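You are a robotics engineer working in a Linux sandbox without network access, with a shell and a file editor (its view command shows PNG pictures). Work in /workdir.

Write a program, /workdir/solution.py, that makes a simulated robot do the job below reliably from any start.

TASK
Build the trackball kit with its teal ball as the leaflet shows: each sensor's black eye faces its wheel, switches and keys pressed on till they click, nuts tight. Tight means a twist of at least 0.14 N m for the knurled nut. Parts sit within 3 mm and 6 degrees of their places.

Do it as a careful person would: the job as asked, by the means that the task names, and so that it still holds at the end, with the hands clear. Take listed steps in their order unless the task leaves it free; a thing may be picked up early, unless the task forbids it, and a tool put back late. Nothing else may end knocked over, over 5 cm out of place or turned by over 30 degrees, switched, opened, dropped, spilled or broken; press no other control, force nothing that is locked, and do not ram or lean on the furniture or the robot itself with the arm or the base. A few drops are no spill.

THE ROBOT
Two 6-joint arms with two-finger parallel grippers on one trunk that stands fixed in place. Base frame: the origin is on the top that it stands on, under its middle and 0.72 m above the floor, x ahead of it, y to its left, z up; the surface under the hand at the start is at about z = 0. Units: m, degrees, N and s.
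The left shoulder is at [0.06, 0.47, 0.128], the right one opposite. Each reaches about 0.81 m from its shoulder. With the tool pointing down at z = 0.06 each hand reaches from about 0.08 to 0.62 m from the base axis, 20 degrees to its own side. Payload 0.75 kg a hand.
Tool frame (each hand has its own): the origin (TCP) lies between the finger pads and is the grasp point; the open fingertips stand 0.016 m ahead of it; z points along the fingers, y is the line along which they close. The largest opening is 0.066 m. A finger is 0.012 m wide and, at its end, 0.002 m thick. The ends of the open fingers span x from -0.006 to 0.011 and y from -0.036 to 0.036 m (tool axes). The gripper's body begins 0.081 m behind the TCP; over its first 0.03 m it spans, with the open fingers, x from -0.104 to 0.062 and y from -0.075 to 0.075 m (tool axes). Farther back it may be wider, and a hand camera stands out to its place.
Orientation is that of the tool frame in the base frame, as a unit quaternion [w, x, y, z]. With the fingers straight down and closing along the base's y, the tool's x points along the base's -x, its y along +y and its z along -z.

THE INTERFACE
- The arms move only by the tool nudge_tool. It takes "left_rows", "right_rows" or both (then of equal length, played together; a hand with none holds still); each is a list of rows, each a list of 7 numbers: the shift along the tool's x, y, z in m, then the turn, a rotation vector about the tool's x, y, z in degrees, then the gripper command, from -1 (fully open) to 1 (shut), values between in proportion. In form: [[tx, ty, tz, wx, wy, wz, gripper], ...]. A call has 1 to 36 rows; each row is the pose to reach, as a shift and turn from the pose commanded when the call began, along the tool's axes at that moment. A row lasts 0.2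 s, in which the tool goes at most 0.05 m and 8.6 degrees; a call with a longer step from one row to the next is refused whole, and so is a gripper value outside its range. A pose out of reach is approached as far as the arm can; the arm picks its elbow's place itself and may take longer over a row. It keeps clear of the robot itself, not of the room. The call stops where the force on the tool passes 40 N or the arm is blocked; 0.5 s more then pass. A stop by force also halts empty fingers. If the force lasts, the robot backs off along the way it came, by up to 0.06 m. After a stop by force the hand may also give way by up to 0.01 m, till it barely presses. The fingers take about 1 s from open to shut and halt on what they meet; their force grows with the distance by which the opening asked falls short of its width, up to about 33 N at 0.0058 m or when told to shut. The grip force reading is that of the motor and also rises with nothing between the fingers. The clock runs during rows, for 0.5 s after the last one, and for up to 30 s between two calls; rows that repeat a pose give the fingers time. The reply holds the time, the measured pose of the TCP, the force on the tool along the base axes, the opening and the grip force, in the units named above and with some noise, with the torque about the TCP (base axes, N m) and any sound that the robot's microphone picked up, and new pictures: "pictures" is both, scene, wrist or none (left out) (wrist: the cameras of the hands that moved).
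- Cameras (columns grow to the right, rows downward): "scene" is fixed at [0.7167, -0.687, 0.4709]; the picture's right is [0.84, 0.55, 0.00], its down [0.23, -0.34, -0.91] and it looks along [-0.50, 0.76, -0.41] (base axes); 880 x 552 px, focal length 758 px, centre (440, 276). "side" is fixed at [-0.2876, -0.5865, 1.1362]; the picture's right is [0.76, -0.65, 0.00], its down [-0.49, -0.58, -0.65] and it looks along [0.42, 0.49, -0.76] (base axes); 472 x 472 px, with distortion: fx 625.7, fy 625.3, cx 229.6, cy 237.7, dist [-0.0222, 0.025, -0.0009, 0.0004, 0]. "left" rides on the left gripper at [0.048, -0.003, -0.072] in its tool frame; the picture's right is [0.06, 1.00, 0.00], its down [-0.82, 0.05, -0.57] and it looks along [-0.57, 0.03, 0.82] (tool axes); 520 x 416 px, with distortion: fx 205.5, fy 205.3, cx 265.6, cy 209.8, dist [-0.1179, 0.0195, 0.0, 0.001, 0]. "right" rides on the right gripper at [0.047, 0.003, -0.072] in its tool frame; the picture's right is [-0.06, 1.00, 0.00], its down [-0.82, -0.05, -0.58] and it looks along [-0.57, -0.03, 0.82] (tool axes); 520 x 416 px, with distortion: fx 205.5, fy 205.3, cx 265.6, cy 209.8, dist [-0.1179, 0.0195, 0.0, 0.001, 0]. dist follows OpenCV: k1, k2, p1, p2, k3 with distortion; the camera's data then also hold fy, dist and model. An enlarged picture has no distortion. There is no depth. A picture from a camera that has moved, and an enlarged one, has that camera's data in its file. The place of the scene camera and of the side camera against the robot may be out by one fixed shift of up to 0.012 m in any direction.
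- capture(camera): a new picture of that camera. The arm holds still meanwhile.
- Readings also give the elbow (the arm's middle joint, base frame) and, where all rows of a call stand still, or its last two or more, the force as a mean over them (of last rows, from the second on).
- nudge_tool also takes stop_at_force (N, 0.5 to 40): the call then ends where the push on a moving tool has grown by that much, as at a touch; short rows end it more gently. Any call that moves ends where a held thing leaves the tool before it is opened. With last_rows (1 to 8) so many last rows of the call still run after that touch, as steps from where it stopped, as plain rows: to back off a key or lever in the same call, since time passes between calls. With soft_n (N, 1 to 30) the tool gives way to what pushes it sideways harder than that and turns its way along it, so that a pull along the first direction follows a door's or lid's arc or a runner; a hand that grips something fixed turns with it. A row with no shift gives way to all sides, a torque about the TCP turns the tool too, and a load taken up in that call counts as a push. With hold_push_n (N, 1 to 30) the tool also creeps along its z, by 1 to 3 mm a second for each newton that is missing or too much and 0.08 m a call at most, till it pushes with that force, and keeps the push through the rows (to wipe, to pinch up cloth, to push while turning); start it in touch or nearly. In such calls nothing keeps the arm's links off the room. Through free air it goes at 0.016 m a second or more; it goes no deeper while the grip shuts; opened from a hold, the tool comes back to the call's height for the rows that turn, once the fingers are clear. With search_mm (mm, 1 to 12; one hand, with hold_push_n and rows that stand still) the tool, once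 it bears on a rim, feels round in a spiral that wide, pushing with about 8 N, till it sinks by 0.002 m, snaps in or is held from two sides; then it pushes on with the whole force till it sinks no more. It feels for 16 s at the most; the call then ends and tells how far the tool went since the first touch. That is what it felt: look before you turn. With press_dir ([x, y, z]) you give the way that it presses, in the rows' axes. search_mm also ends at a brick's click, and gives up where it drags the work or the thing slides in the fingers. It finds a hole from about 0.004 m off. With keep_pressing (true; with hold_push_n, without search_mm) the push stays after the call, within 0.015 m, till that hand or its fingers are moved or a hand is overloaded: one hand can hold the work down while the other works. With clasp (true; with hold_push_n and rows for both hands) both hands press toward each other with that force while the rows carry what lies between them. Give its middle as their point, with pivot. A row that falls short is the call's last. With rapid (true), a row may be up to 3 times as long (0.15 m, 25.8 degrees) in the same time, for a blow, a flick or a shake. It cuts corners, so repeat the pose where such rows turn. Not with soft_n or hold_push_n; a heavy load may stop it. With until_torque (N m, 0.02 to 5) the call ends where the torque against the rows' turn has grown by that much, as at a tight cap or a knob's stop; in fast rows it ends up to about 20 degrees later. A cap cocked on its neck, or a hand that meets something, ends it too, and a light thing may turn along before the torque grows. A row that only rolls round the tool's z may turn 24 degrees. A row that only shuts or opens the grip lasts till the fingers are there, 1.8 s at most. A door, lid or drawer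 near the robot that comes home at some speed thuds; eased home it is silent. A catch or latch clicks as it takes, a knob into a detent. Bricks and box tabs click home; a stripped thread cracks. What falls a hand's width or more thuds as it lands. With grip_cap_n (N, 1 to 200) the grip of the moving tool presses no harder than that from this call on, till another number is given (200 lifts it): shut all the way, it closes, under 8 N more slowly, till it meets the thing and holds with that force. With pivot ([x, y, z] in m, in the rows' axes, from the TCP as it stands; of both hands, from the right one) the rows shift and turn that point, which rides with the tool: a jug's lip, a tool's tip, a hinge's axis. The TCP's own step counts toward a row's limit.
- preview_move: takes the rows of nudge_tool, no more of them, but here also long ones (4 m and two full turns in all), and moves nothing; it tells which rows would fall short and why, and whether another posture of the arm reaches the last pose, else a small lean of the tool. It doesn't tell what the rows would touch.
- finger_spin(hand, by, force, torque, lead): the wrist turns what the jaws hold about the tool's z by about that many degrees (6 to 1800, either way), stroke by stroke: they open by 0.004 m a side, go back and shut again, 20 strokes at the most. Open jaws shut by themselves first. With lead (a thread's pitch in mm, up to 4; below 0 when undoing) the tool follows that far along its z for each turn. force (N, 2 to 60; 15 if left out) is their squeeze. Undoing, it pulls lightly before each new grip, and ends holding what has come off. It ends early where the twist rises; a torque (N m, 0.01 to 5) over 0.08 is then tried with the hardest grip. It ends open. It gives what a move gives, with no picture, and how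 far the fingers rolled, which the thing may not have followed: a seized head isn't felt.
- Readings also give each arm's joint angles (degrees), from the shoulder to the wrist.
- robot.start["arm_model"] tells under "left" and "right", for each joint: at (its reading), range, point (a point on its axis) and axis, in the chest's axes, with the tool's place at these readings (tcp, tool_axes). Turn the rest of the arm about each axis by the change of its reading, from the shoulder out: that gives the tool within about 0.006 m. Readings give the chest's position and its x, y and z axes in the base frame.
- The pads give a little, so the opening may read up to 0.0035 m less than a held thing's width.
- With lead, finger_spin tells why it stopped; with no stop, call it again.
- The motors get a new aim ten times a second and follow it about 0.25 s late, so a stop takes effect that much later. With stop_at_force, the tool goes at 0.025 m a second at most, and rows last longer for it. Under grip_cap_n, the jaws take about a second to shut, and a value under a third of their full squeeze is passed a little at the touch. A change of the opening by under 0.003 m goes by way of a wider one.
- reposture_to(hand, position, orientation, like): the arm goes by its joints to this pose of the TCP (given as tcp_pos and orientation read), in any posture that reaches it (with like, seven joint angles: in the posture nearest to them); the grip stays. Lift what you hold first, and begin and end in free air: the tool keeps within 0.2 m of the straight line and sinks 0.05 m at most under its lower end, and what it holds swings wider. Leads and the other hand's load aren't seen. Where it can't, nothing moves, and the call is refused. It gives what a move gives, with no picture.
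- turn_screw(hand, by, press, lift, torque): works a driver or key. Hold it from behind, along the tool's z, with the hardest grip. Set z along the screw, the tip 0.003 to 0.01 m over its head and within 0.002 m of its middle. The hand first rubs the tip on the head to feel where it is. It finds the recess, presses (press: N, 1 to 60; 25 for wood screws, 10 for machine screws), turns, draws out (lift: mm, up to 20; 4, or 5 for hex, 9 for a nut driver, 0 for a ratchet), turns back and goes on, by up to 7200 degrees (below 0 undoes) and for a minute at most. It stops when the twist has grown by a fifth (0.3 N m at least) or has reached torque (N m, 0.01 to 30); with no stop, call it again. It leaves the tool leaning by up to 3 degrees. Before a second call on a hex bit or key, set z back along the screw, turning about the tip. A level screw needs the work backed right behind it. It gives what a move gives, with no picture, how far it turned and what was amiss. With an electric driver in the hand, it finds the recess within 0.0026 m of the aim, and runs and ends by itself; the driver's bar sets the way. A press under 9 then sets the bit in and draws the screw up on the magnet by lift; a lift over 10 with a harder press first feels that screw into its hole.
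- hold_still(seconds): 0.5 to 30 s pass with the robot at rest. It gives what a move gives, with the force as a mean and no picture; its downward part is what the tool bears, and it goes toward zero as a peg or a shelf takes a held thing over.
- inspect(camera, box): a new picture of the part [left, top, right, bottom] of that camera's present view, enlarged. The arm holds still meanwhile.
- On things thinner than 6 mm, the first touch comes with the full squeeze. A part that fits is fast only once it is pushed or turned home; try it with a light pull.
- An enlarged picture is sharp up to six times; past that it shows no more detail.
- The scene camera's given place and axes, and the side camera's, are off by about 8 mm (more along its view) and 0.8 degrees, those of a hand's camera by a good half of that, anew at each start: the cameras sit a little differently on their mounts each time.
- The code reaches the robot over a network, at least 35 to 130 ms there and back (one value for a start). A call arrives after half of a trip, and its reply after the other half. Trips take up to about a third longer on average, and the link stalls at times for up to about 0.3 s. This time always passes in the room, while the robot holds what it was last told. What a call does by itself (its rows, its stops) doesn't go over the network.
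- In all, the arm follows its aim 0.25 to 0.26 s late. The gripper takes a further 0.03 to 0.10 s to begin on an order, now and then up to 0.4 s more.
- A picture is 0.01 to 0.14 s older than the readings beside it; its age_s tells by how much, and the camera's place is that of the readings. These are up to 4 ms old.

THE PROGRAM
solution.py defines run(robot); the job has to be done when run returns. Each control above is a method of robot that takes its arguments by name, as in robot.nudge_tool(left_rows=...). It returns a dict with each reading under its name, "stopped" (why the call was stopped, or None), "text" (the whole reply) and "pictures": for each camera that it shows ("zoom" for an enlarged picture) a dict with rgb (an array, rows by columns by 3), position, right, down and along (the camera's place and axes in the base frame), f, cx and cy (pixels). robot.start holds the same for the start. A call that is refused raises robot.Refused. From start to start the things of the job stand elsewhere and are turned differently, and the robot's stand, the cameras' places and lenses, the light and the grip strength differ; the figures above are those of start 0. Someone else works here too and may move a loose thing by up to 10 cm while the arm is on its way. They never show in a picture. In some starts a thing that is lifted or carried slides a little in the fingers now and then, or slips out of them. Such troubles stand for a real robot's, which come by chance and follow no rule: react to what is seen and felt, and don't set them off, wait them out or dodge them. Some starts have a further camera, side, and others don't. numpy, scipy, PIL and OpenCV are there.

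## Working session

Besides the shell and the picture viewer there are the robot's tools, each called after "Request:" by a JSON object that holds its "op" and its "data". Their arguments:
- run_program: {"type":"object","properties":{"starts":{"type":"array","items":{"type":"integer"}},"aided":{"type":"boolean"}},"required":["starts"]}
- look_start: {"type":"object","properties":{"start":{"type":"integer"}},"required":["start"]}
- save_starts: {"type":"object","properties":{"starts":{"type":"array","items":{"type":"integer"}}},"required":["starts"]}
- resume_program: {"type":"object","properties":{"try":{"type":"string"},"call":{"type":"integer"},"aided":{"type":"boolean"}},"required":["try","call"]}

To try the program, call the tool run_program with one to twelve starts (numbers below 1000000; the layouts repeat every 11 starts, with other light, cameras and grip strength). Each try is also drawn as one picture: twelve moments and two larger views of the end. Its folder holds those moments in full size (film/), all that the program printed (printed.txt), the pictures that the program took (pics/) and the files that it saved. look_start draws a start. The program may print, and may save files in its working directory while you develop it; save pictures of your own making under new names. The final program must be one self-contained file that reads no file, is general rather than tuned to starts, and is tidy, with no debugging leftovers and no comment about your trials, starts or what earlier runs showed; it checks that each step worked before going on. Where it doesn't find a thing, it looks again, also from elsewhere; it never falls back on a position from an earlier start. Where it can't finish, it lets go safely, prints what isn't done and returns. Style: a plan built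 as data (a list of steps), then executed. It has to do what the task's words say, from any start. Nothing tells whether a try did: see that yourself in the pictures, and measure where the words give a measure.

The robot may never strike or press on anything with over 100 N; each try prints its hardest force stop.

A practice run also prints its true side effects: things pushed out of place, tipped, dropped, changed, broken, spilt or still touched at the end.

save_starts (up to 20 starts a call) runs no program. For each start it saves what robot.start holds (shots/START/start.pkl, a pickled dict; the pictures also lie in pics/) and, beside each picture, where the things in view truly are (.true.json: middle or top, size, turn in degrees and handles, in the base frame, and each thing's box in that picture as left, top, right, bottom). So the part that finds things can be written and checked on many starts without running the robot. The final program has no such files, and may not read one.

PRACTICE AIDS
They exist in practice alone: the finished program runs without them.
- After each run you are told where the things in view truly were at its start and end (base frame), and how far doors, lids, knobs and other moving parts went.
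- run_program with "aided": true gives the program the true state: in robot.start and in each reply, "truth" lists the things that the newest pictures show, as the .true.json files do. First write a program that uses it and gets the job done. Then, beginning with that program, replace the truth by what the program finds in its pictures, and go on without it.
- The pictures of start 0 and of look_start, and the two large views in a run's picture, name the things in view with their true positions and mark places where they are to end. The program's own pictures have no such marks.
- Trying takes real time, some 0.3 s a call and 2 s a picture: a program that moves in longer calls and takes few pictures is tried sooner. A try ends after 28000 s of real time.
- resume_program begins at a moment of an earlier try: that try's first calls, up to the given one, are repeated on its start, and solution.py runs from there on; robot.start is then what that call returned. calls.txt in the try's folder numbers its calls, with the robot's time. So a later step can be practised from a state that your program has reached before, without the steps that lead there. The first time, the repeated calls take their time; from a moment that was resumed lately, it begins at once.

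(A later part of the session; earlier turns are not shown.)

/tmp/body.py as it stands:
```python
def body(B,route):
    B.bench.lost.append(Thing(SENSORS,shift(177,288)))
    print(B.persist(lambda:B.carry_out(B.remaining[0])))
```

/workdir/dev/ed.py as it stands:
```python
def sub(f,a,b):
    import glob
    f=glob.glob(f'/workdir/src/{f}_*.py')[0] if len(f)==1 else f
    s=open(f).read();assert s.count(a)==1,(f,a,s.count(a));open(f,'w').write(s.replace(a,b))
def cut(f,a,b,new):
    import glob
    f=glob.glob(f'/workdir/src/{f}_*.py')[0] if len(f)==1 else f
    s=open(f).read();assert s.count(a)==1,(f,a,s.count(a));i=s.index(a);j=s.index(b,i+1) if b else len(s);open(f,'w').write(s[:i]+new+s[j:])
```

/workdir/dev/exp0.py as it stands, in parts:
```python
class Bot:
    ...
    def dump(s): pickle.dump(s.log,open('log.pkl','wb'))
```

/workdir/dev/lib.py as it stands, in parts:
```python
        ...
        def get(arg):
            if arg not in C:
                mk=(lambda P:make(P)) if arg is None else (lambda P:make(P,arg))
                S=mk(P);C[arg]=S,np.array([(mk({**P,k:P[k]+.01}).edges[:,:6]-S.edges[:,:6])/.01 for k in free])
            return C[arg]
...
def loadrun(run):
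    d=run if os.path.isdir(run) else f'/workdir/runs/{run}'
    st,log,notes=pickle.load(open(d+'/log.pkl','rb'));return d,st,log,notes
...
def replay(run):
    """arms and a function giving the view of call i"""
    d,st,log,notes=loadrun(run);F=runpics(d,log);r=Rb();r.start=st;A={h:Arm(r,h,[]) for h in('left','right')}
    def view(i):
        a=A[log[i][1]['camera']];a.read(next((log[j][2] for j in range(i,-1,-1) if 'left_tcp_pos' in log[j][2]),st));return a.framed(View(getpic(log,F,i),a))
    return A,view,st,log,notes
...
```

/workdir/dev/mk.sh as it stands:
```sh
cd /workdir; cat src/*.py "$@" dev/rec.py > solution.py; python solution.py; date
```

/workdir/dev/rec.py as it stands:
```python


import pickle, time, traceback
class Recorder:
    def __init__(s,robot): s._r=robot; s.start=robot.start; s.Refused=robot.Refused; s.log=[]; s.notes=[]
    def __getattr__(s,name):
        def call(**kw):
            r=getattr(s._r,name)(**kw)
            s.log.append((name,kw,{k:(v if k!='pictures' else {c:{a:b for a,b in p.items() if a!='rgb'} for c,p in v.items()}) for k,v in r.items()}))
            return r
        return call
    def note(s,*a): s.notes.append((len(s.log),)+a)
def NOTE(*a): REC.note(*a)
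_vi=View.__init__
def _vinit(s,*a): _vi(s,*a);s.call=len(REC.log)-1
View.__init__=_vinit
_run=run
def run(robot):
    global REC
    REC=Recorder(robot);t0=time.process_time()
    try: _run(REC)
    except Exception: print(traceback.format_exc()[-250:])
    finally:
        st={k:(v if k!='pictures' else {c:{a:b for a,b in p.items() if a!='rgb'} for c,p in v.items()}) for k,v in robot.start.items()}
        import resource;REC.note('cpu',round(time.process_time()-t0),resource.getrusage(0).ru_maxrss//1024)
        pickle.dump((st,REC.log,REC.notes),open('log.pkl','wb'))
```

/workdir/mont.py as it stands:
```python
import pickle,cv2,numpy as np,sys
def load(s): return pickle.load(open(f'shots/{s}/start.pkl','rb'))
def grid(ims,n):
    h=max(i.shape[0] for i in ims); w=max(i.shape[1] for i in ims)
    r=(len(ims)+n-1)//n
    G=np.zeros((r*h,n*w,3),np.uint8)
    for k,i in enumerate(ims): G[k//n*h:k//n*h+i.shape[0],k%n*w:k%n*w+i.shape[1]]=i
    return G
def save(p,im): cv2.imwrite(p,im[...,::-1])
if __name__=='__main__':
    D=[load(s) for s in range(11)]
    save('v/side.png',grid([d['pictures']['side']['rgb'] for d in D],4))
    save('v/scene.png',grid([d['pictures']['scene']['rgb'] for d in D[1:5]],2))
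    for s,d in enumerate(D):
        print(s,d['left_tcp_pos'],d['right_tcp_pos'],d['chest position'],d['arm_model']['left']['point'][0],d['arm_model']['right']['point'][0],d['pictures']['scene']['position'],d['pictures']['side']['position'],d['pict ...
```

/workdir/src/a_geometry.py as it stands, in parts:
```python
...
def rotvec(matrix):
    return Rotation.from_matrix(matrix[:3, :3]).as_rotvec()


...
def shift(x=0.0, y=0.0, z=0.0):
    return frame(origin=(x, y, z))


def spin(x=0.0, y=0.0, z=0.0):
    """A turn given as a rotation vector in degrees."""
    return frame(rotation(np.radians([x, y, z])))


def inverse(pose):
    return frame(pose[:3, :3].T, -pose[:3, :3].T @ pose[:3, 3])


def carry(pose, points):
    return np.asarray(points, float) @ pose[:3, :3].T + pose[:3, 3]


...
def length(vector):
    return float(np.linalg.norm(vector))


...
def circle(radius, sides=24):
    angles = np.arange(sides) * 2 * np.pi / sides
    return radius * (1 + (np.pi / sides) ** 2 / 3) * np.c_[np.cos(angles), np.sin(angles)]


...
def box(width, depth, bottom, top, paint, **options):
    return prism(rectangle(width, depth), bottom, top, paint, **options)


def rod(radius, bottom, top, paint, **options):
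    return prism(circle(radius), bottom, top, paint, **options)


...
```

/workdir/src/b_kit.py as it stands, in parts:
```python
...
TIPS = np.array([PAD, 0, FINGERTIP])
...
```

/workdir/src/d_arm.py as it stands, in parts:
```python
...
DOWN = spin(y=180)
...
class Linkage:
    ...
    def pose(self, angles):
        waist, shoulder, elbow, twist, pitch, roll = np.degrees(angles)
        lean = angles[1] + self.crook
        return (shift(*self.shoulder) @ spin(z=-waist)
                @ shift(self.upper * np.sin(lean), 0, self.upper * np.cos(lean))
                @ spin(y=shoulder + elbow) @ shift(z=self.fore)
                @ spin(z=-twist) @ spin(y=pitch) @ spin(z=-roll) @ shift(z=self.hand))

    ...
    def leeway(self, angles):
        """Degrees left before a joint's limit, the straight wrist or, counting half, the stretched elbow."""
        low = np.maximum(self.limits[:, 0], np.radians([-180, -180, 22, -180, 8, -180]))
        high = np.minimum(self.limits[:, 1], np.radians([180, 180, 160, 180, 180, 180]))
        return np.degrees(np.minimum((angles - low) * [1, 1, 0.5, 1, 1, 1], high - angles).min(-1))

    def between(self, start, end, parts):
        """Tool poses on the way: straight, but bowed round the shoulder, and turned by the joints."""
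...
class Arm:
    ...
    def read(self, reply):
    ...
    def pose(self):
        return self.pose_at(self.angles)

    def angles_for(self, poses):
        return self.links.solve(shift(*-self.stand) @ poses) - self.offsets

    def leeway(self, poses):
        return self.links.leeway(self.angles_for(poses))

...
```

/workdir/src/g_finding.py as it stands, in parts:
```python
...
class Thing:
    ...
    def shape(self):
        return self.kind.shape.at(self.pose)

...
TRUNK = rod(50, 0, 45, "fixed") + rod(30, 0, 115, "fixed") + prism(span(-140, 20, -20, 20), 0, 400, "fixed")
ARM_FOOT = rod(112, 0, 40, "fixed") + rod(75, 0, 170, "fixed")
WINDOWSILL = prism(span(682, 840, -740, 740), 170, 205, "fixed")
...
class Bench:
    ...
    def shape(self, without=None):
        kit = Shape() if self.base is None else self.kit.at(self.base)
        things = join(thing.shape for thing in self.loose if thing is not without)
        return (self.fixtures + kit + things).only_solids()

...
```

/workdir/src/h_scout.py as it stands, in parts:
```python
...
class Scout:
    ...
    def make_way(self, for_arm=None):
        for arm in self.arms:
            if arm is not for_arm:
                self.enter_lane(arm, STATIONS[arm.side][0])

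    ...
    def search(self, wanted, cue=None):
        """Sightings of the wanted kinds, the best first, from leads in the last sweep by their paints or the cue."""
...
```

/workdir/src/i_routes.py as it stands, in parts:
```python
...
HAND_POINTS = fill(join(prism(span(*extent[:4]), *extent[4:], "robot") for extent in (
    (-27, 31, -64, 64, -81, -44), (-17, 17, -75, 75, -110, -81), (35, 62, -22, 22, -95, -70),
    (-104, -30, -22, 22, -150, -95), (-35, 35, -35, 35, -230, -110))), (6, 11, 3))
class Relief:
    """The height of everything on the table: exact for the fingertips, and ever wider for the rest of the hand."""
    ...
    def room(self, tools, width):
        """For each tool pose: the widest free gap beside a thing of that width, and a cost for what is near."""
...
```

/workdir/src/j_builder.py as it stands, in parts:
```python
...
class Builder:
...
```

View /workdir/dev/v/a.png

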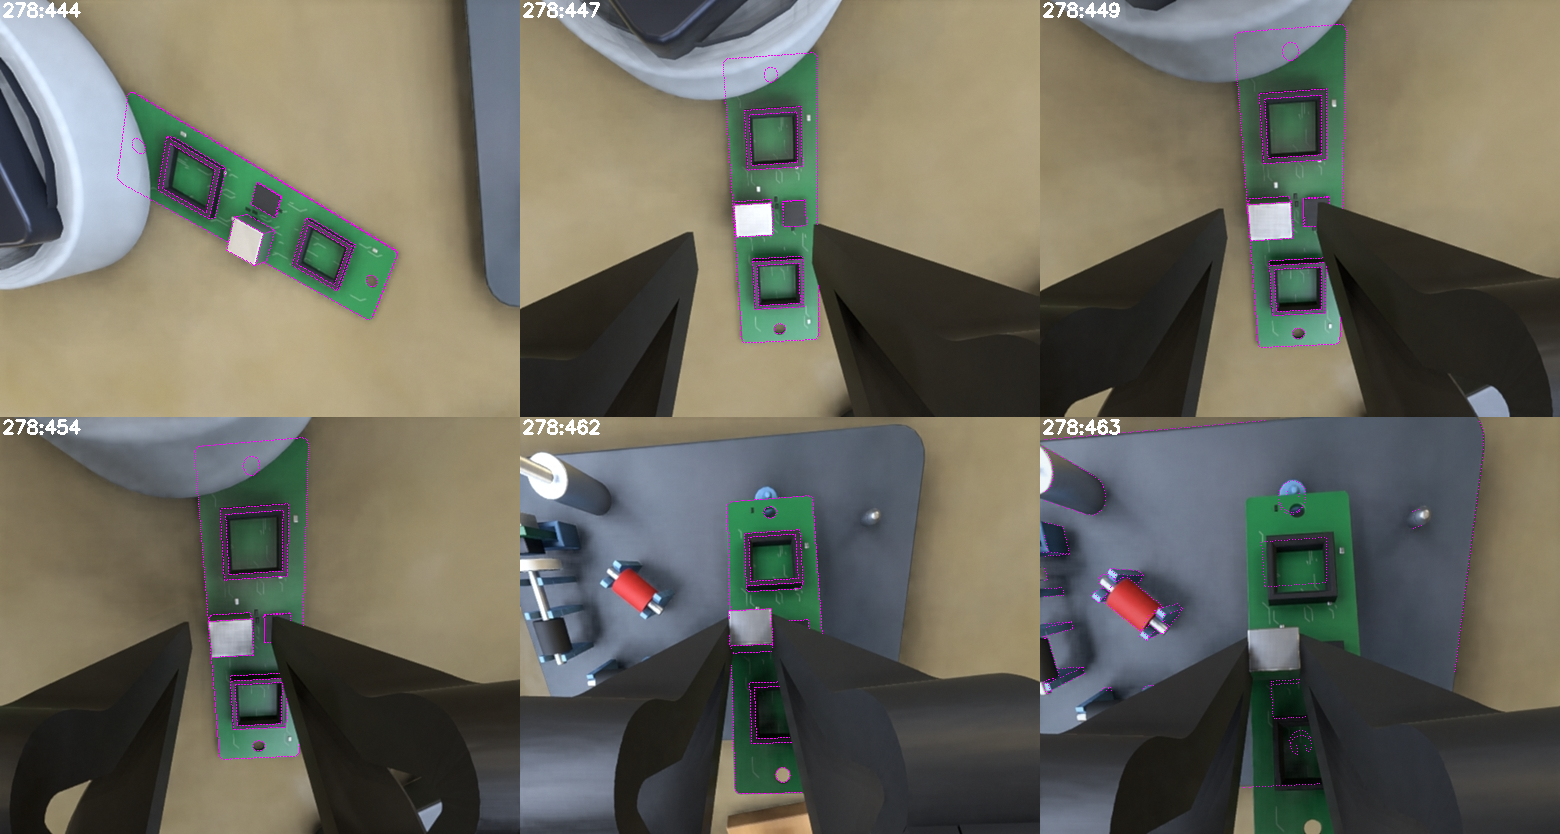

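```bash
cd /workdir/dev; python3 - <<'E'
from lib import *
d,st,log,notes=loadrun('031_start277')
for i in list(range(8,24))+list(range(200,206)):
    l=log[i];r=l[2]
    if l[0]=='nudge_tool': print(i+1,r.get('left_tcp_pos'),r.get('left_force'),r['left_joint angles'],np.round(np.array(l[1]['left_rows'])[-1,:3]*1e3,1),[(k,v) for k,v in r.items() if ' ' in k and 'chest' not in k and 'angles' not in k and 'allow' not in k])
E
```

```text
10 [0.2207, 0.4129, 0.2018] [-0.6, -0.9, -0.6] [19.9, -37.2, 0.0, 127.5, -0.3, 88.5, 111.4] [0. 0. 0.] [('left_mean force', [-0.98, -1.15, 0.23]), ('right_mean force', [-0.09, -0.07, -0.01])]
11 [0.215, 0.3735, 0.0663] [0.5, 2.2, -0.5] [59.8, -20.7, 0.0, 148.7, -28.7, 63.0, 124.8] [ 40.8  11.2 135. ] []
13 [0.2149, 0.3761, 0.0382] [-2.7, 3.5, 1.0] [59.7, -14.2, 0.0, 150.8, -30.8, 57.4, 130.1] [10.8  2.5 26.4] []
15 [0.2158, 0.3759, 0.0306] [1.0, 0.7, 3.4] [59.7, -12.4, 0.0, 151.3, -31.9, 55.6, 132.2] [3.  2.8 9.1] []
16 [0.2156, 0.3758, 0.028] [1.6, -0.6, 3.5] [59.7, -11.8, 0.0, 151.5, -32.1, 54.9, 132.4] [2.4 0.1 3.1] []
17 [0.2155, 0.3759, 0.0279] [0.6, 0.5, 3.1] [59.7, -11.8, 0.0, 151.5, -32.1, 54.9, 132.4] [1.1 0.1 1.9] []
18 [0.2155, 0.376, 0.0279] [0.1, -0.1, 2.3] [59.7, -11.8, 0.0, 151.5, -32.1, 54.9, 132.4] [0.5 0.1 1.3] []
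19 [0.2154, 0.3761, 0.0278] [1.3, -1.2, 2.5] [59.7, -11.7, 0.0, 151.5, -32.1, 54.9, 132.4] [0.6 0.1 1.1] []
20 [0.2154, 0.3761, 0.0278] [0.3, -0.1, 3.2] [59.8, -11.7, 0.0, 151.5, -32.1, 54.9, 132.4] [0.4 0.3 1.2] []
21 [0.2153, 0.3762, 0.0277] [0.3, -0.3, 3.5] [59.8, -11.7, 0.0, 151.5, -32.1, 54.9, 132.4] [0.4 0.1 1. ] []
22 [0.2152, 0.3763, 0.0276] [0.7, -0.3, 2.0] [59.8, -11.7, 0.0, 151.5, -32.1, 54.9, 132.4] [0.4 0.2 0.9] []
23 [0.2152, 0.3763, 0.0276] [1.1, -0.1, 3.5] [59.8, -11.7, 0.0, 151.6, -32.1, 54.9, 132.4] [0.4 0.2 0.9] []
24 [0.2151, 0.3763, 0.0276] [0.8, 0.5, 2.7] [59.8, -11.7, 0.0, 151.6, -32.1, 54.9, 132.4] [0.3 0.2 0.8] []
201 [0.2024, 0.3884, 0.0461] [1.6, 0.3, 2.5] [61.3, -18.3, 0.0, 152.5, -29.2, 61.2, 130.5] [14.   7.1 26.1] [('left hand out of reach, approached as far as the arm can', "row 3 (row 3: the arm would meet the robot's body; short by 0.005 m and 1.0 degrees)")]
203 [0.2022, 0.3885, 0.0458] [0.8, 0.4, 3.9] [61.3, -18.3, 0.0, 152.5, -29.2, 61.1, 130.6] [ 5.8  3.8 13.7] [('left hand out of reach, approached as far as the arm can', "row 1 (row 1: the arm would meet the robot's body; short by 0.015 m and 2.0 degrees)")]
204 [0.2021, 0.3886, 0.0458] [1.3, 0.3, 2.6] [61.3, -18.3, 0.0, 152.5, -29.2, 61.1, 130.6] [ 5.3  4.  14.1] [('left hand out of reach, approached as far as the arm can', "row 1 (row 1: the arm would meet the robot's body; short by 0.016 m and 2.0 degrees)")]
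205 [0.202, 0.3887, 0.0457] [1.1, 0.7, 3.1] [61.3, -18.3, 0.0, 152.6, -29.2, 61.1, 130.6] [ 5.4  3.8 14.1] [('left hand out of reach, approached as far as the arm can', "row 1 (row 1: the arm would meet the robot's body; short by 0.016 m and 2.0 degrees)")]
206 [0.202, 0.3887, 0.0456] [1.5, 0.5, 3.2] [61.3, -18.2, 0.0, 152.6, -29.2, 61.1, 130.6] [ 5.4  3.7 14.1] [('left hand out of reach, approached as far as the arm can', "row 1 (row 1: the arm would meet the robot's body; short by 0.015 m and 2.0 degrees)")]
```

```bash
cd /workdir/dev; cat > /tmp/prev.py <<'E'

def run(robot):
    B=Builder(robot);rng=np.random.default_rng(0);rel=Relief(B.bench.shape(),B.bench.clutter);out=[]
    B.scout.make_way()
    for arm in B.arms:
        n=0
        while n<450:
            if rng.random()<.6: p=[rng.uniform(60,300),arm.sign*rng.uniform(200,560)]
            else: p=[rng.uniform(40,250),rng.uniform(-250,250)]
            tool=shift(*p,rng.uniform(18,40))@spin(z=rng.uniform(0,360))@spin(y=rng.choice([-45,-30,-15,0,0,15,30,45]))@DOWN
            if min(arm.leeway(tool),arm.leeway(shift(z=45)@tool))<3 or rel.room(tool[None],20)[0][0]==0: continue
            top=shift(z=90)@tool
            poses=list(arm.links.between(arm.pose,top,np.linspace(0,1,9)[1:]))+[shift(z=45)@tool,tool]
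            s=inverse(arm.links.pose(arm.angles+arm.lead));rows=[np.r_[(s@q)[:3,3]/1e3,np.degrees(rotvec(s@q)),0].tolist() for q in poses]
            try: r=robot.preview_move(**{arm.side+'_rows':rows})['text']
            except robot.Refused as e: r='REFUSED '+str(e)
            out.append((arm.side,tool,np.degrees(arm.angles_for(tool)),r));n+=1
    pickle.dump(out,open('prev.pkl','wb'))
E
sh mk.sh /tmp/prev.py
```

```text
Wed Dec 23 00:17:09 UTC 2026
```

Request:
{"op": "run_program", "data": {"starts": [0], "aided": true}}

```text
start 0: the program ran to its end; ended at 150 s after 902 calls; force stops 0; side effects: none; picture: runs/032_start0/film.png
truly, at the start (base frame, m): trackball base middle [0.285, 0.037, 0.036], turned -89.0 degrees; slotted roller middle [0.225, 0.332, 0.032], turned -93.0 degrees; slotted roller middle [0.265, 0.33, 0.032], turned -93.0 degrees; idler roller middle [0.305, 0.336, 0.032], turned -93.0 degrees; wheel sensor middle [0.267, -0.078, 0.015], turned -75.0 degrees; wheel sensor middle [0.157, 0.335, 0.015], turned 139.0 degrees; top plate middle [0.398, 0.288, 0.008], turned -90.0 degrees; thumb wheel ring middle [0.489, 0.485, 0.005], turned 52.0 degrees; resin ball middle [0.352, -0.102, 0.026], turned -174.0 degrees; switch board middle [0.353, -0.278, 0.007], turned -15.0 degrees; wrist rest middle [0.075, -0.152, 0.012], turned 176.0 degrees; knurled nut middle [0.147, 0.266, 0.008], turned -159.0 degrees; knurled nut middle [0.481, 0.348, 0.008], turned -83.0 degrees; key switch middle [0.244, -0.217, 0.011], turned -164.0 degrees; key switch middle [0.288, 0.147, 0.011], turned 128.0 degrees; key cap middle [0.344, 0.186, 0.008], turned -106.0 degrees
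truly, at the end (base frame, m): trackball base middle [0.285, 0.037, 0.036], turned -89.0 degrees; slotted roller middle [0.225, 0.332, 0.032], turned -93.0 degrees; slotted roller middle [0.265, 0.33, 0.032], turned -93.0 degrees; idler roller middle [0.305, 0.336, 0.032], turned -93.0 degrees; wheel sensor middle [0.267, -0.078, 0.015], turned -75.0 degrees; wheel sensor middle [0.157, 0.335, 0.015], turned 139.0 degrees; top plate middle [0.398, 0.288, 0.008], turned -90.0 degrees; thumb wheel ring middle [0.489, 0.485, 0.005], turned 52.0 degrees; resin ball middle [0.352, -0.102, 0.026], turned -174.0 degrees; switch board middle [0.353, -0.278, 0.007], turned -15.0 degrees; wrist rest middle [0.075, -0.152, 0.012], turned 176.0 degrees; knurled nut middle [0.147, 0.266, 0.008], turned -159.0 degrees; knurled nut middle [0.481, 0.348, 0.008], turned -83.0 degrees; key switch middle [0.244, -0.217, 0.011], turned -164.0 degrees; key switch middle [0.288, 0.147, 0.011], turned 128.0 degrees; key cap middle [0.344, 0.186, 0.008], turned -106.0 degrees
```

```bash
cd /workdir/dev; cat > pvw.py <<'E'
from lib import *
import re,collections
O=pickle.load(open('/workdir/runs/032_start0/prev.pkl','rb'));A,_,st,_,_=replay('032_start0')
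print(O[0][3][:500]);bad=[o for o in O if 'body' in o[3] or 'short by' in o[3]];print(len(bad));print(bad[0][3][:700] if bad else '')
for h in A: print(h,A[h].links.shoulder,np.degrees(A[h].links.limits).round().tolist())
for o in sorted(O,key=lambda o:-o[2][2]):
    b=re.findall(r'row (9|10): ([^;]*); short by (\S+)',o[3]);a=A[o[0]];w=carry(o[1],[0,0,-a.links.hand])
    if b or o[2][2]>147: print(o[0][0],o[1][:3,3].round(),o[2].round(),round(length((w-a.links.shoulder)[:2])),[(x[0],x[1][-12:],x[2]) for x in b])
E
python3 pvw.py | cut -c1-700 | head -150
```

```text
every row is in reach
383
left hand would fall short: row 5, 6, 7, 8, 9, 10 (row 5: joint 6 at its end (1 is at the shoulder); short by 0.021 m and 123.0 degrees; another posture of the arm reaches the last pose)
left [ 60. 470. 128.] [[-175.0, 175.0], [-104.0, 70.0], [2.0, 178.0], [-175.0, 175.0], [-105.0, 126.0], [-175.0, 175.0]]
right [  60. -470.  128.] [[-175.0, 175.0], [-104.0, 70.0], [2.0, 178.0], [-175.0, 175.0], [-105.0, 126.0], [-175.0, 175.0]]
l [ 70. 175.  27.] [ 70.  -5. 157. 106.  29.  40.] 174 []
r [ 179. -295.   26.] [ -83.  -15.  157.   47.   42. -114.] 166 []
l [114. 216.  38.] [ 82. -20. 157. -21.  14.  29.] 160 []
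r [  81. -325.   35.] [-82. -28. 156.  -0.  52.  -7.] 147 []
l [103. 219.  34.] [  92.  -18.  156.  -46.   21. -109.] 164 []
l [207. 439.  33.] [ 12. -27. 156.  -0.  51.  42.] 150 [('10', "robot's body", '0.035')]
r [ 201. -544.   19.] [ 28. -22. 156.   0.  45. -51.] 159 [('9', "robot's body", '0.017')]
r [ 206. -431.   33.] [-15. -27. 156.   0.  51. -18.] 152 []
l [219. 470.  22.] [   0.  -22.  156.    0.   46. -112.] 159 []
r [ 214. -522.   23.] [  1. -20. 155.  20.  49.  66.] 164 [('9', "robot's body", '0.011')]
l [222. 220.  31.] [  37.   -5.  155.   99.   31. -136.] 182 []
r [ 198. -282.   28.] [-77. -14. 155.  50.  37.  74.] 173 []
l [196. 555.  27.] [-32. -23. 155.   0.  48. -89.] 160 [('9', "robot's body", '0.014')]
r [ 246. -527.   34.] [  4. -23. 155.  19.  41. -70.] 161 []
r [ 235. -514.   31.] [ 30. -22. 155. -21.  46.  93.] 163 [('10', "robot's body", '0.024')]
r [ 256. -505.   38.] [ -0. -24. 155.  16.  40. 124.] 159 []
l [101. 286.  31.] [  46.  -15.  155.   39.   52. -125.] 174 []
r [  84. -261.   26.] [-92. -20. 155.  16.  34. 130.] 167 []
r [ 194. -370.   23.] [-37. -21. 154.   0.  46. -98.] 167 [('10', "robot's body", '0.046')]
r [ 218. -340.   36.] [-50. -23. 154.  17.  39. 124.] 164 []
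r [ 116. -313.   26.] [-70. -21. 154.  -0.  47. 101.] 166 []
r [ 189. -363.   25.] [-40. -21. 154.   0.  47. -94.] 167 [('10', "robot's body", '0.042')]
r [ 244. -389.   37.] [ -12.  -23.  154.  -18.   40. -117.] 165 []
r [ 190. -372.   34.] [-37. -24. 154.  -0.  50. 106.] 162 []
l [249. 445.  37.] [ 22. -23. 154. -20.  45.  82.] 165 []
l [140. 324.  28.] [ 61. -22. 154.  -0.  48.  56.] 166 [('10', "robot's body", '0.028')]
r [ 191. -242.   32.] [-74. -14. 154.  50.  24. -82.] 178 []
r [ 257. -389.   40.] [-27. -23. 154.   8.  36. -26.] 164 []
l [280. 471.  24.] [ -7. -18. 154.  14.  32. -40.] 173 []
r [ 196. -384.   38.] [-32. -25. 154.  -0.  51.  -5.] 161 []
r [ 210. -388.   22.] [-29. -19. 154.  -0.  46. 109.] 172 []
r [ 166. -347.   37.] [-49. -25. 154.  -0.  51.  49.] 163 []
r [ 221. -460.   40.] [ -4. -25. 154.  -0.  52. 134.] 161 []
r [  74. -262.   34.] [-96. -21. 153.  17.  38. 122.] 169 []
l [162. 318.  35.] [ 72. -21. 153. -20.  48. -83.] 170 []
l [218. 458.  26.] [-13. -18. 153.  17.  53.  52.] 175 [('10', "robot's body", '0.039')]
l [204. 555.  34.] [-30. -23. 153.  -0.  50.  41.] 167 [('10', "robot's body", '0.014')]
l [209. 553.  28.] [-29. -21. 153.  -0.  48.  26.] 171 []
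l [196. 342.  21.] [ 60. -16. 153. -22.  45. 104.] 178 []
r [ 208. -395.   38.] [-27. -24. 153.   0.  51. -90.] 166 [('10', "robot's body", '0.031')]
r [ 271. -394.   32.] [ -17.  -20.  153.   -5.   32. -167.] 173 []
r [ 100. -211.   33.] [-98. -13. 153.  50.  29.  90.] 184 []
l [254. 330.  34.] [ 59. -14. 153. -47.  39. -74.] 184 []
r [ 238. -455.   18.] [ -5. -17. 153.   0.  44. -84.] 178 []
r [ 190. -219.   30.] [-57. -12. 153. -35.  13.  47.] 185 []
r [ 224. -296.   38.] [-24. -15. 153. -46.  40. -77.] 182 []
l [179. 370.  36.] [ 57. -20. 153. -16.  56. 129.] 174 [('9', "robot's body", '0.01')]
r [ 231. -478.   33.] [  3. -22. 153.  -0.  49.  58.] 171 []
l [172. 332.  23.] [ 51. -18. 152.  -0.  46.  83.] 178 []
l [248. 543.  30.] [  8. -12. 152. -40.  51. 125.] 187 []
r [ 288. -448.   31.] [  -4.  -19.  152.   -4.   31. -169.] 178 []
l [218. 363.  28.] [ 18. -17. 152.  21.  46.  79.] 180 []
l [185. 279.  32.] [ 53. -19. 152.   8.  33. 157.] 178 []
l [214. 384.  23.] [ 46. -16. 152. -19.  49. 119.] 183 [('10', "robot's body", '0.008')]
r [ 181. -533.   32.] [ 38. -19. 152.  -9.  60. -25.] 179 [('9', "robot's body", '0.028')]
l [152. 313.  20.] [ 60. -17. 152.   0.  45. -18.] 182 []
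r [ 221. -529.   39.] [ 20. -23. 152.  -0.  51. 127.] 172 []
r [ 109. -196.   22.] [-67.  -9. 152. -55.  22.  88.] 193 []
l [229. 540.  21.] [-22. -17. 152.   0.  45. -71.] 182 [('10', "robot's body", '0.02')]
l [186. 554.  38.] [-18. -20. 152. -14.  58. 136.] 177 [('9', "robot's body", '0.021')]
r [ 190. -344.   24.] [-44. -18. 152.   0.  46. -36.] 181 []
l [237. 486.  31.] [ -5. -20. 152.  -0.  48.  42.] 177 []
r [ 141. -318.   39.] [-62. -23. 152.   0.  51. -61.] 173 []
r [ 210. -375.   33.] [-32. -20. 152.   0.  49. -88.] 177 []
l [261. 205.  34.] [  64.   -3.  151. -117.   22.  -41.] 201 []
l [270. 370.  38.] [ -12.   -4.  151.   58.   56. -140.] 200 []
r [ 171. -550.   36.] [ 25. -19. 151.   8.  61.  24.] 180 [('9', "robot's body", '0.024')]
l [202. 423.  37.] [  4. -19. 151.  13.  59.  40.] 180 [('9', "robot's body", '0.017')]
l [238. 486.  32.] [ -5. -20. 151.  -0.  49.  23.] 179 []
l [229. 396.  28.] [ 54. -10. 151. -35.  56. -46.] 194 []
r [ 127. -261.   33.] [-33.  -3. 151. -54.  59. 143.] 202 []
l [ 90. 188.  19.] [ 96.  -8. 151. -57.  21. -91.] 197 []
l [137. 337.  38.] [ 75. -19. 151. -14.  58. -44.] 180 []
r [ 236. -489.   37.] [  6. -21. 151.  -0.  50.  76.] 178 [('10', "robot's body", '0.004')]
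r [ 191. -351.   37.] [-42. -21. 151.  -0.  50.  69.] 177 []
r [ 242. -440.   26.] [ -9. -18. 151.  -0.  47. 132.] 184 []
r [ 233. -377.   35.] [-13. -18. 151. -21.  47. -83.] 184 []
l [ 93. 296.  40.] [ 79. -22. 151.   0.  51. -26.] 177 []
l [ 72. 296.  19.] [101. -13. 151. -17.  51. 129.] 191 []
l [245. 486.  25.] [ -5. -17. 151.  -0.  46.  94.] 186 []
r [ 210. -374.   39.] [-33. -21. 151.  -0.  51.  22.] 178 []
r [ 250. -415.   25.] [ -45.   -9.  151.   37.   53. -131.] 197 [('10', "robot's body", '0.004')]
l [158. 310.  23.] [ 59. -16. 151.   0.  46. -67.] 187 []
l [269. 264.  31.] [ 19.  -2. 151.  80.  41.  46.] 205 []
l [104. 227.  38.] [ 58. -13. 151.  46.  40.  75.] 193 []
r [ 288. -408.   37.] [-14. -18. 151.  -2.  33.   6.] 184 []
r [ 242. -504.   29.] [ 11. -18. 151.   0.  47. -53.] 185 []
l [235. 311.  34.] [ 18. -11. 151.  45.  44.  67.] 196 []
r [ 226. -378.   21.] [-29. -15. 150.  -0.  45. 112.] 189 []
l [123. 312.  19.] [  54.  -13.  150.   16.   52. -135.] 194 []
r [ 239. -415.   26.] [ -17.  -17.  150.    0.   46. -111.] 188 []
r [  98. -283.   18.] [ -78.  -15.  150.    0.   44. -120.] 191 []
r [ 229. -352.   23.] [-49. -14. 150.  22.  44. -98.] 192 []
l [274. 208.  36.] [  40.   -3.  150.  116.   21. -137.] 206 []
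l [243. 446.  32.] [  7. -19. 150.  -0.  48.  12.] 185 []
r [ 123. -198.   20.] [-62.  -7. 150. -56.  27.  97.] 202 []
l [ 54. 201.  36.] [108. -12. 150. -49.  31. -88.] 196 []
l [219. 364.  20.] [ 34. -15. 150.  -0.  45. 140.] 191 []
l [268. 387.  34.] [ -5. -11. 150.  42.  48.  61.] 197 []
r [ 196. -434.   20.] [ -42.   -7.  150.   21.   62. -154.] 203 [('9', "robot's body", '0.041')]
l [203. 371.  19.] [ 49. -12. 150. -16.  52. -46.] 196 []
l [198. 206.  30.] [ 58. -10. 150.  33.  13. 136.] 200 []
r [ 197. -305.   24.] [-37. -14. 150. -22.  42.  91.] 194 []
l [242. 418.  28.] [  16.  -17.  150.    0.   47. -137.] 189 []
l [143. 244.  22.] [ 94.  -7. 150. -47.  43. 118.] 203 []
r [ 152. -307.   20.] [-45. -13. 150. -19.  49. 121.] 196 []
l [242. 458.  25.] [-26.  -8. 150.  32.  57.  42.] 202 [('10', "robot's body", '0.008')]
r [ 200. -346.   33.] [-42. -18. 150.  -0.  48.  24.] 187 []
l [123. 222.  22.] [  42.    1.  150.   65.   51. -142.] 211 []
l [216. 351.  24.] [ 52. -14. 150. -21.  47. 110.] 195 []
l [140. 293.  20.] [ 66. -14. 150.  -0.  45. 131.] 194 []
l [275. 510.  30.] [-23. -15. 150.  21.  41.  97.] 193 []
r [ 243. -444.   39.] [ -8. -20. 150.  -0.  50.  49.] 184 []
l [104. 207.  22.] [100.  -7. 150. -52.  34. 106.] 204 []
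r [ 295. -402.   39.] [ -40.  -12.  150.   45.   43. -109.] 198 []
r [ 246. -466.   36.] [ -1. -19. 150.  -0.  50. 126.] 186 []
r [  77. -243.   30.] [-60.  -9. 150. -43.  48. 120.] 202 []
r [ 215. -495.   26.] [ 20. -14. 150. -11.  57. -30.] 195 [('10', "robot's body", '0.043')]
r [ 249. -436.   27.] [-10. -16. 149.  -0.  46.  -3.] 192 []
r [ 233. -296.   39.] [-68. -12. 149.  45.  43.  72.] 199 []
l [239. 457.  35.] [-26. -10. 149.  31.  60.  42.] 202 []
l [233. 444.  32.] [  -6.  -15.  149.   16.   55. -129.] 194 []
r [ 240. -296.   32.] [ -67.  -10.  149.   46.   42. -110.] 203 []
l [229. 552.  38.] [-26. -19. 149.   0.  50. -52.] 188 []
l [106. 232.  30.] [ 73. -15. 149.  14.  33. 138.] 196 []
r [  92. -283.   37.] [-80. -18. 149.   0.  50. -83.] 190 []
r [ 258. -242.   29.] [-42.  -8. 149. -43.  15.  60.] 206 []
r [ 217. -349.   22.] [-38. -14. 149.   0.  45. -94.] 198 []
l [255. 481.  28.] [  -3.  -16.  149.    0.   47. -122.] 195 []
r [  51. -172.   35.] [-100.  -10.  149.   42.   18.  -62.] 204 []
r [ 290. -510.   38.] [ 35. -11. 149. -42.  48. -64.] 203 []
l [161. 296.  22.] [ 45. -12. 149.  21.  47.  68.] 202 []
l [224. 357.  21.] [  35.  -14.  149.    0.   45. -138.] 199 []
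l [256. 479.  27.] [ -3. -15. 149.  -0.  46. 154.] 197 []
r [ 174. -310.   40.] [-70. -17. 149.  19.  51.  73.] 194 []
r [ 196. -335.   28.] [ -73.   -8.  148.   33.   57. -136.] 209 []
l [168. 305.  30.] [ 57. -16. 148.  -0.  47.   4.] 197 []
l [253. 511.  30.] [-12. -16. 148.   0.  47. -50.] 197 []
r [ 113. -287.   39.] [-45. -11. 148. -33.  59. 134.] 205 []
r [ 291. -323.   30.] [-14.  -8. 148. -50.  34. -80.] 209 []
l [175. 300.  37.] [ 84. -10. 148. -36.  56. 129.] 207 []
r [ 273. -469.   22.] [ 14. -11. 148. -22.  45. -76.] 205 []
r [ 229. -423.   34.] [-30. -14. 148.  15.  56.  46.] 200 []
l [194. 324.  30.] [  47.  -15.  148.    0.   47. -122.] 198 []
r [ 140. -335.   19.] [-85.  -5. 148.  23.  62.  28.] 214 []
```

```bash
cd /workdir/dev; cat > pvw.py <<'E'
from lib import *
import re,collections
O=pickle.load(open('/workdir/runs/032_start0/prev.pkl','rb'));A,_,st,_,_=replay('032_start0')
print(collections.Counter(re.sub(r'row \d+','',(re.findall(r'\((row [^;]*)',o[3]) or [o[3]])[0]) for o in O))
im=np.full((1300,900,3),255,np.uint8);P=lambda p:tuple(np.int32([p[0]*2+100,1200-p[1]*2]).tolist())
cv2.circle(im,P([60,470]),224,(0,0,0));cv2.circle(im,P([0,0]),100,(0,0,0))
for o in O:
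    body='body' in o[3] and re.search(r'row (9|10):',o[3]);ok='every' in o[3];m=np.array([1,A[o[0]].sign,1])
    if body or ok:
        c=(255,0,0) if body else (0,170,0)
        cv2.circle(im,P(carry(o[1],TIPS)*m),4,c,-1);cv2.line(im,P(carry(o[1],TIPS)*m),P(carry(o[1],[0,0,-40])*m),c)
    if body: print(o[0][0],o[1][:3,3].round(),o[2].round(),o[3][o[3].index('(')+1:][:6],re.findall(r'short by (\S+)',o[3]))
save('v/a.png',im)
E
python3 pvw.py
```

```text
Counter({'every row is in reach': 517, ': joint 6 at its end (1 is at the shoulder)': 351, ": the arm would meet the robot's body": 29, ': the arm is stretched': 2, ': joint 5 at its end (1 is at the shoulder)': 1})
l [229. 540.  21.] [-22. -17. 152.   0.  45. -71.] row 10 ['0.02']
l [196. 555.  27.] [-32. -23. 155.   0.  48. -89.] row 9: ['0.014']
l [207. 439.  33.] [ 12. -27. 156.  -0.  51.  42.] row 10 ['0.035']
l [179. 370.  36.] [ 57. -20. 153. -16.  56. 129.] row 9: ['0.01']
l [218. 458.  26.] [-13. -18. 153.  17.  53.  52.] row 10 ['0.039']
l [204. 555.  34.] [-30. -23. 153.  -0.  50.  41.] row 10 ['0.014']
l [158. 364.  21.] [ 32.  -2. 144.  12.  67.  15.] row 9: ['0.031']
l [202. 423.  37.] [  4. -19. 151.  13.  59.  40.] row 9: ['0.017']
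l [201. 494.  40.] [ 13.  -9. 146. -17.  69. -24.] row 9: ['0.015']
l [143. 358.  27.] [ 21.   4. 144.  23.  73.  17.] row 9: ['0.028']
l [242. 458.  25.] [-26.  -8. 150.  32.  57.  42.] row 10 ['0.008']
l [214. 384.  23.] [ 46. -16. 152. -19.  49. 119.] row 10 ['0.008']
l [186. 554.  38.] [-18. -20. 152. -14.  58. 136.] row 9: ['0.021']
l [140. 324.  28.] [ 61. -22. 154.  -0.  48.  56.] row 10 ['0.028']
r [ 208. -395.   38.] [-27. -24. 153.   0.  51. -90.] row 10 ['0.031']
r [ 236. -489.   37.] [  6. -21. 151.  -0.  50.  76.] row 10 ['0.004']
r [ 181. -533.   32.] [ 38. -19. 152.  -9.  60. -25.] row 9: ['0.028']
r [ 171. -550.   36.] [ 25. -19. 151.   8.  61.  24.] row 9: ['0.024']
r [ 198. -416.   23.] [-38.  10. 137.  13.  78.  10.] row 9: ['0.025']
r [ 215. -495.   26.] [ 20. -14. 150. -11.  57. -30.] row 10 ['0.043']
r [ 250. -415.   25.] [ -45.   -9.  151.   37.   53. -131.] row 10 ['0.004']
r [ 196. -434.   20.] [ -42.   -7.  150.   21.   62. -154.] row 9: ['0.041']
r [ 194. -370.   23.] [-37. -21. 154.   0.  46. -98.] row 10 ['0.046']
r [ 214. -522.   23.] [  1. -20. 155.  20.  49.  66.] row 9: ['0.011']
r [ 235. -514.   31.] [ 30. -22. 155. -21.  46.  93.] row 10 ['0.024']
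r [ 201. -544.   19.] [ 28. -22. 156.   0.  45. -51.] row 9: ['0.017']
r [ 189. -363.   25.] [-40. -21. 154.   0.  47. -94.] row 10 ['0.042']
```

View /workdir/dev/v/a.png

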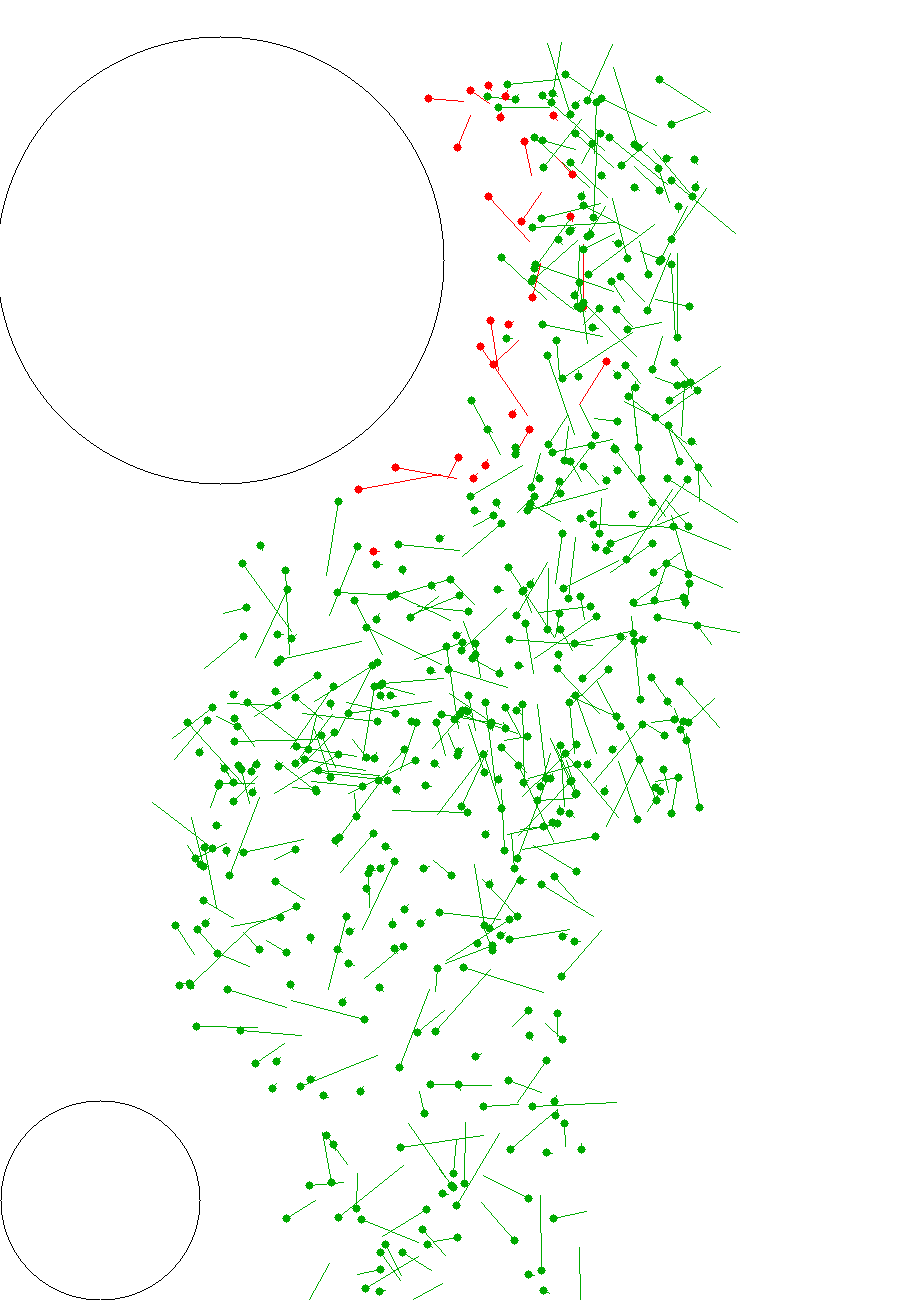

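```bash
cd /workdir/dev; cat > pvw.py <<'E'
from lib import *
import re,collections
O=pickle.load(open('/workdir/runs/032_start0/prev.pkl','rb'));A,_,st,_,_=replay('032_start0')
S=[]
for o in O:
    body=bool('body' in o[3] and re.search(r'row (9|10):',o[3]));ok='every' in o[3]
    if body or ok: S.append((body,carry(o[1],HAND_POINTS)-A[o[0]].links.shoulder*[1,1,0],o[2][2]))
_,_,log,_=loadrun('031_start277');a=A['left']
for i in (22,203): a.read(log[i][2]);S.append((True,carry(a.pose,HAND_POINTS)-a.links.shoulder*[1,1,0],152))
b=np.array([s[0] for s in S]);P=np.array([s[1] for s in S]);R=[]
for fx in range(80,150,5):
  for fy in range(50,150,5):
    for h in range(40,180,10):
        hit=((P[...,0]<fx+8)&(abs(P[...,1])<fy+8)&(P[...,2]<h+6)).any(1);R.append(((b&~hit).sum(),(hit&~b).sum(),fx,fy,h))
for m in range(4): print(np.array(sorted(r for r in R if r[0]==m)[:4]).tolist())
E
python3 pvw.py
```

```text
[[0, 25, 100, 85, 90], [0, 32, 100, 90, 90], [0, 33, 100, 85, 100], [0, 34, 100, 95, 90]]
[[1, 18, 100, 75, 90], [1, 20, 100, 85, 80], [1, 21, 100, 80, 90], [1, 25, 100, 90, 80]]
[[2, 9, 100, 60, 90], [2, 12, 100, 65, 90], [2, 14, 100, 50, 100], [2, 14, 100, 55, 100]]
[[3, 8, 100, 50, 90], [3, 8, 100, 55, 90], [3, 9, 100, 65, 80], [3, 10, 95, 75, 90]]
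```

```bash
cd /workdir/dev; python3 - <<'E'
from ed import *
sub('g','''ARM_FOOT = rod(112, 0, 40, "fixed") + rod(75, 0, 170, "fixed")''','''ARM_FOOT = rod(112, 0, 40, "fixed") + box(204, 176, 0, 92, "fixed") + rod(75, 0, 170, "fixed")''')
E
(python3 pl.py 100 101 102 103 104 105 | cut -c1-260) & (python3 pl.py 106 107 108 109 110 | cut -c1-260); wait; python3 res.py 030_start277 218 /tmp/body.py
```

```text
--- 106 | sensor r5 g7/4 w15 | sensor l3 w18 | roller l7 | roller l5 g7/4 | idler l5 | board r3 | switch r4 | switch r3 | key r5 | plate l4 | nut l5 | nut l21 t30/30 >[162.   0.] 1.7stable r3 | ring l4 | ball r10 t15/15 | rest r14 t15/15 
--- 107 | sensor l17 w15 >[130.  44.] 6.7stable r4 g7/4 w15 | sensor l3 w18 | roller l10 t0/15 | roller l5 g7/4 | idler l6 | board r3 | switch r10 t15/15 | switch r2 | key r3 | plate l4 | nut l3 | nut l14 >[135.   0.] 1.8stable r3 | ring l4 | ball r4 | rest r1
--- 108 | sensor l6 g7/4 w15 | sensor l3 w18 | roller l5 | roller l4 | idler l3 | board l5 | switch l2 | switch l3 | key l3 | plate l3 | nut l21 t15/15 >[388. 245.] 1.7stable l6 | nut l3 | ring l3 | ball r10 t15/15 | rest r24 >[164. -33.] 1.4stable l13 t15/15 
--- 109 | sensor l14 t15/15 w18 | sensor l5 w18 | roller l10 t0/15 | roller l4 | idler l10 t15/15 | board r3 | switch l3 | switch r3 | key r3 | plate l5 | nut l3 | nut r19 t30/30 >[ 354. -216.] 1.8stable r2 | ring l4 | ball r4 | rest r13 t15/15 
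--- 110 | sensor r5 g7/4 w15 | sensor l11 t15/15 w18 | roller l4 | roller l4 | idler l3 | board r3 | switch l2 | switch r3 | key l2 | plate l3 | nut l3 | nut l5 | ring l3 | ball r10 t15/15 | rest r14 t15/15 
--- 100 | sensor l59 t45/45 w18 >[146.  99.] 9.2stable l35 t45/45 w18 | sensor r4 w18 | roller l5 | roller l3 | idler l4 | board r3 | switch r3 | switch l3 | key l3 | plate l4 | nut l3 | nut l15 >[136.   0.] 1.7stable r3 | ring l3 | ball r5 | rest r13 t15/15 
--- 101 | sensor l11 t15/15 w18 | sensor l4 w18 | roller l6 | roller l5 g7/4 | idler l4 | board r3 | switch r3 | switch r2 | key r3 | plate l4 | nut l3 | nut r4 | ring l3 | ball r3 | rest r13 t15/15 
--- 102 | sensor r4 g7/4 w15 | sensor l3 w18 | roller l4 | roller l4 g7/4 | idler l4 | board r3 | switch r3 | switch l4 | key r3 | plate l3 | nut l2 | nut r5 | ring l3 | ball r4 | rest r14 t15/15 
--- 103 | sensor l5 g7/4 w15 | sensor l3 w18 | roller l3 | roller l3 | idler l3 | board l3 | switch l4 | switch r5 | key r12 t15/15 | plate l3 | nut l2 | nut l6 | ring l3 | ball r14 >[143. -19.] 1.1stable l3 | rest r14 t15/15 
--- 104 | sensor l12 t15/15 w18 | sensor l11 t15/15 w18 | roller l7 | roller l4 | idler l5 | board r3 | switch l3 | switch r4 | key l2 | plate l4 | nut l4 | nut l15 >[126.   0.] 1.8stable r3 | ring l4 | ball r3 | rest r13 t15/15 
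--- 105 | sensor l4 g7/4 w15 | sensor l3 w18 | roller l3 | roller l3 | idler l3 | board r3 | switch r2 | switch r20 t30/30 >[ 360. -194.] 1.8stable r2 | key l10 t15/15 | plate l4 | nut l3 | nut l6 | ring l3 | ball r4 | rest r13 t15/15 
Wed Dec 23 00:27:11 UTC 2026
```

Request:
{"op": "resume_program", "data": {"try": "030_start277", "call": 218}}

```text
start 277: the program ran to its end; ended at 498 s after 108 calls; force stops 0; side effects: none; picture: runs/033_start277/film.png
truly, at the start (base frame, m): trackball base middle [0.295, -0.009, 0.036], turned -93.0 degrees; slotted roller middle [0.237, 0.235, 0.032], turned -83.0 degrees; slotted roller middle [0.276, 0.24, 0.032], turned -83.0 degrees; idler roller middle [0.315, 0.255, 0.032], turned -83.0 degrees; wheel sensor middle [0.32, 0.342, 0.015], turned 125.0 degrees; wheel sensor middle [0.182, 0.286, 0.015], turned 93.0 degrees; top plate middle [0.417, 0.164, 0.008], turned -86.0 degrees; thumb wheel ring middle [0.417, 0.353, 0.005], turned 33.0 degrees; resin ball middle [0.268, -0.189, 0.026], turned -94.0 degrees; switch board middle [0.126, -0.032, 0.007], turned -60.0 degrees; wrist rest middle [0.348, -0.181, 0.012], turned -83.0 degrees; knurled nut middle [0.124, 0.14, 0.008], turned 26.0 degrees; knurled nut middle [0.113, 0.085, 0.008], turned -105.0 degrees; key switch middle [0.241, -0.123, 0.011], turned 108.0 degrees; key switch middle [0.316, -0.295, 0.011], turned 102.0 degrees; key cap middle [0.493, -0.267, 0.008], turned 46.0 degrees
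truly, at the end (base frame, m): trackball base middle [0.295, -0.009, 0.036], turned -93.0 degrees; slotted roller middle [0.237, 0.235, 0.032], turned -83.0 degrees; slotted roller middle [0.276, 0.24, 0.032], turned -83.0 degrees; idler roller middle [0.315, 0.255, 0.032], turned -83.0 degrees; wheel sensor middle [0.364, -0.055, 0.031], turned -93.0 degrees; wheel sensor middle [0.3, 0.015, 0.031], turned 178.0 degrees; top plate middle [0.417, 0.164, 0.008], turned -86.0 degrees; thumb wheel ring middle [0.417, 0.353, 0.005], turned 33.0 degrees; resin ball middle [0.268, -0.189, 0.026], turned -94.0 degrees; switch board middle [0.126, -0.032, 0.007], turned -60.0 degrees; wrist rest middle [0.348, -0.181, 0.012], turned -83.0 degrees; knurled nut middle [0.124, 0.14, 0.008], turned 26.0 degrees; knurled nut middle [0.113, 0.085, 0.008], turned -105.0 degrees; key switch middle [0.241, -0.123, 0.011], turned 108.0 degrees; key switch middle [0.316, -0.295, 0.011], turned 102.0 degrees; key cap middle [0.493, -0.267, 0.008], turned 46.0 degrees
True
```

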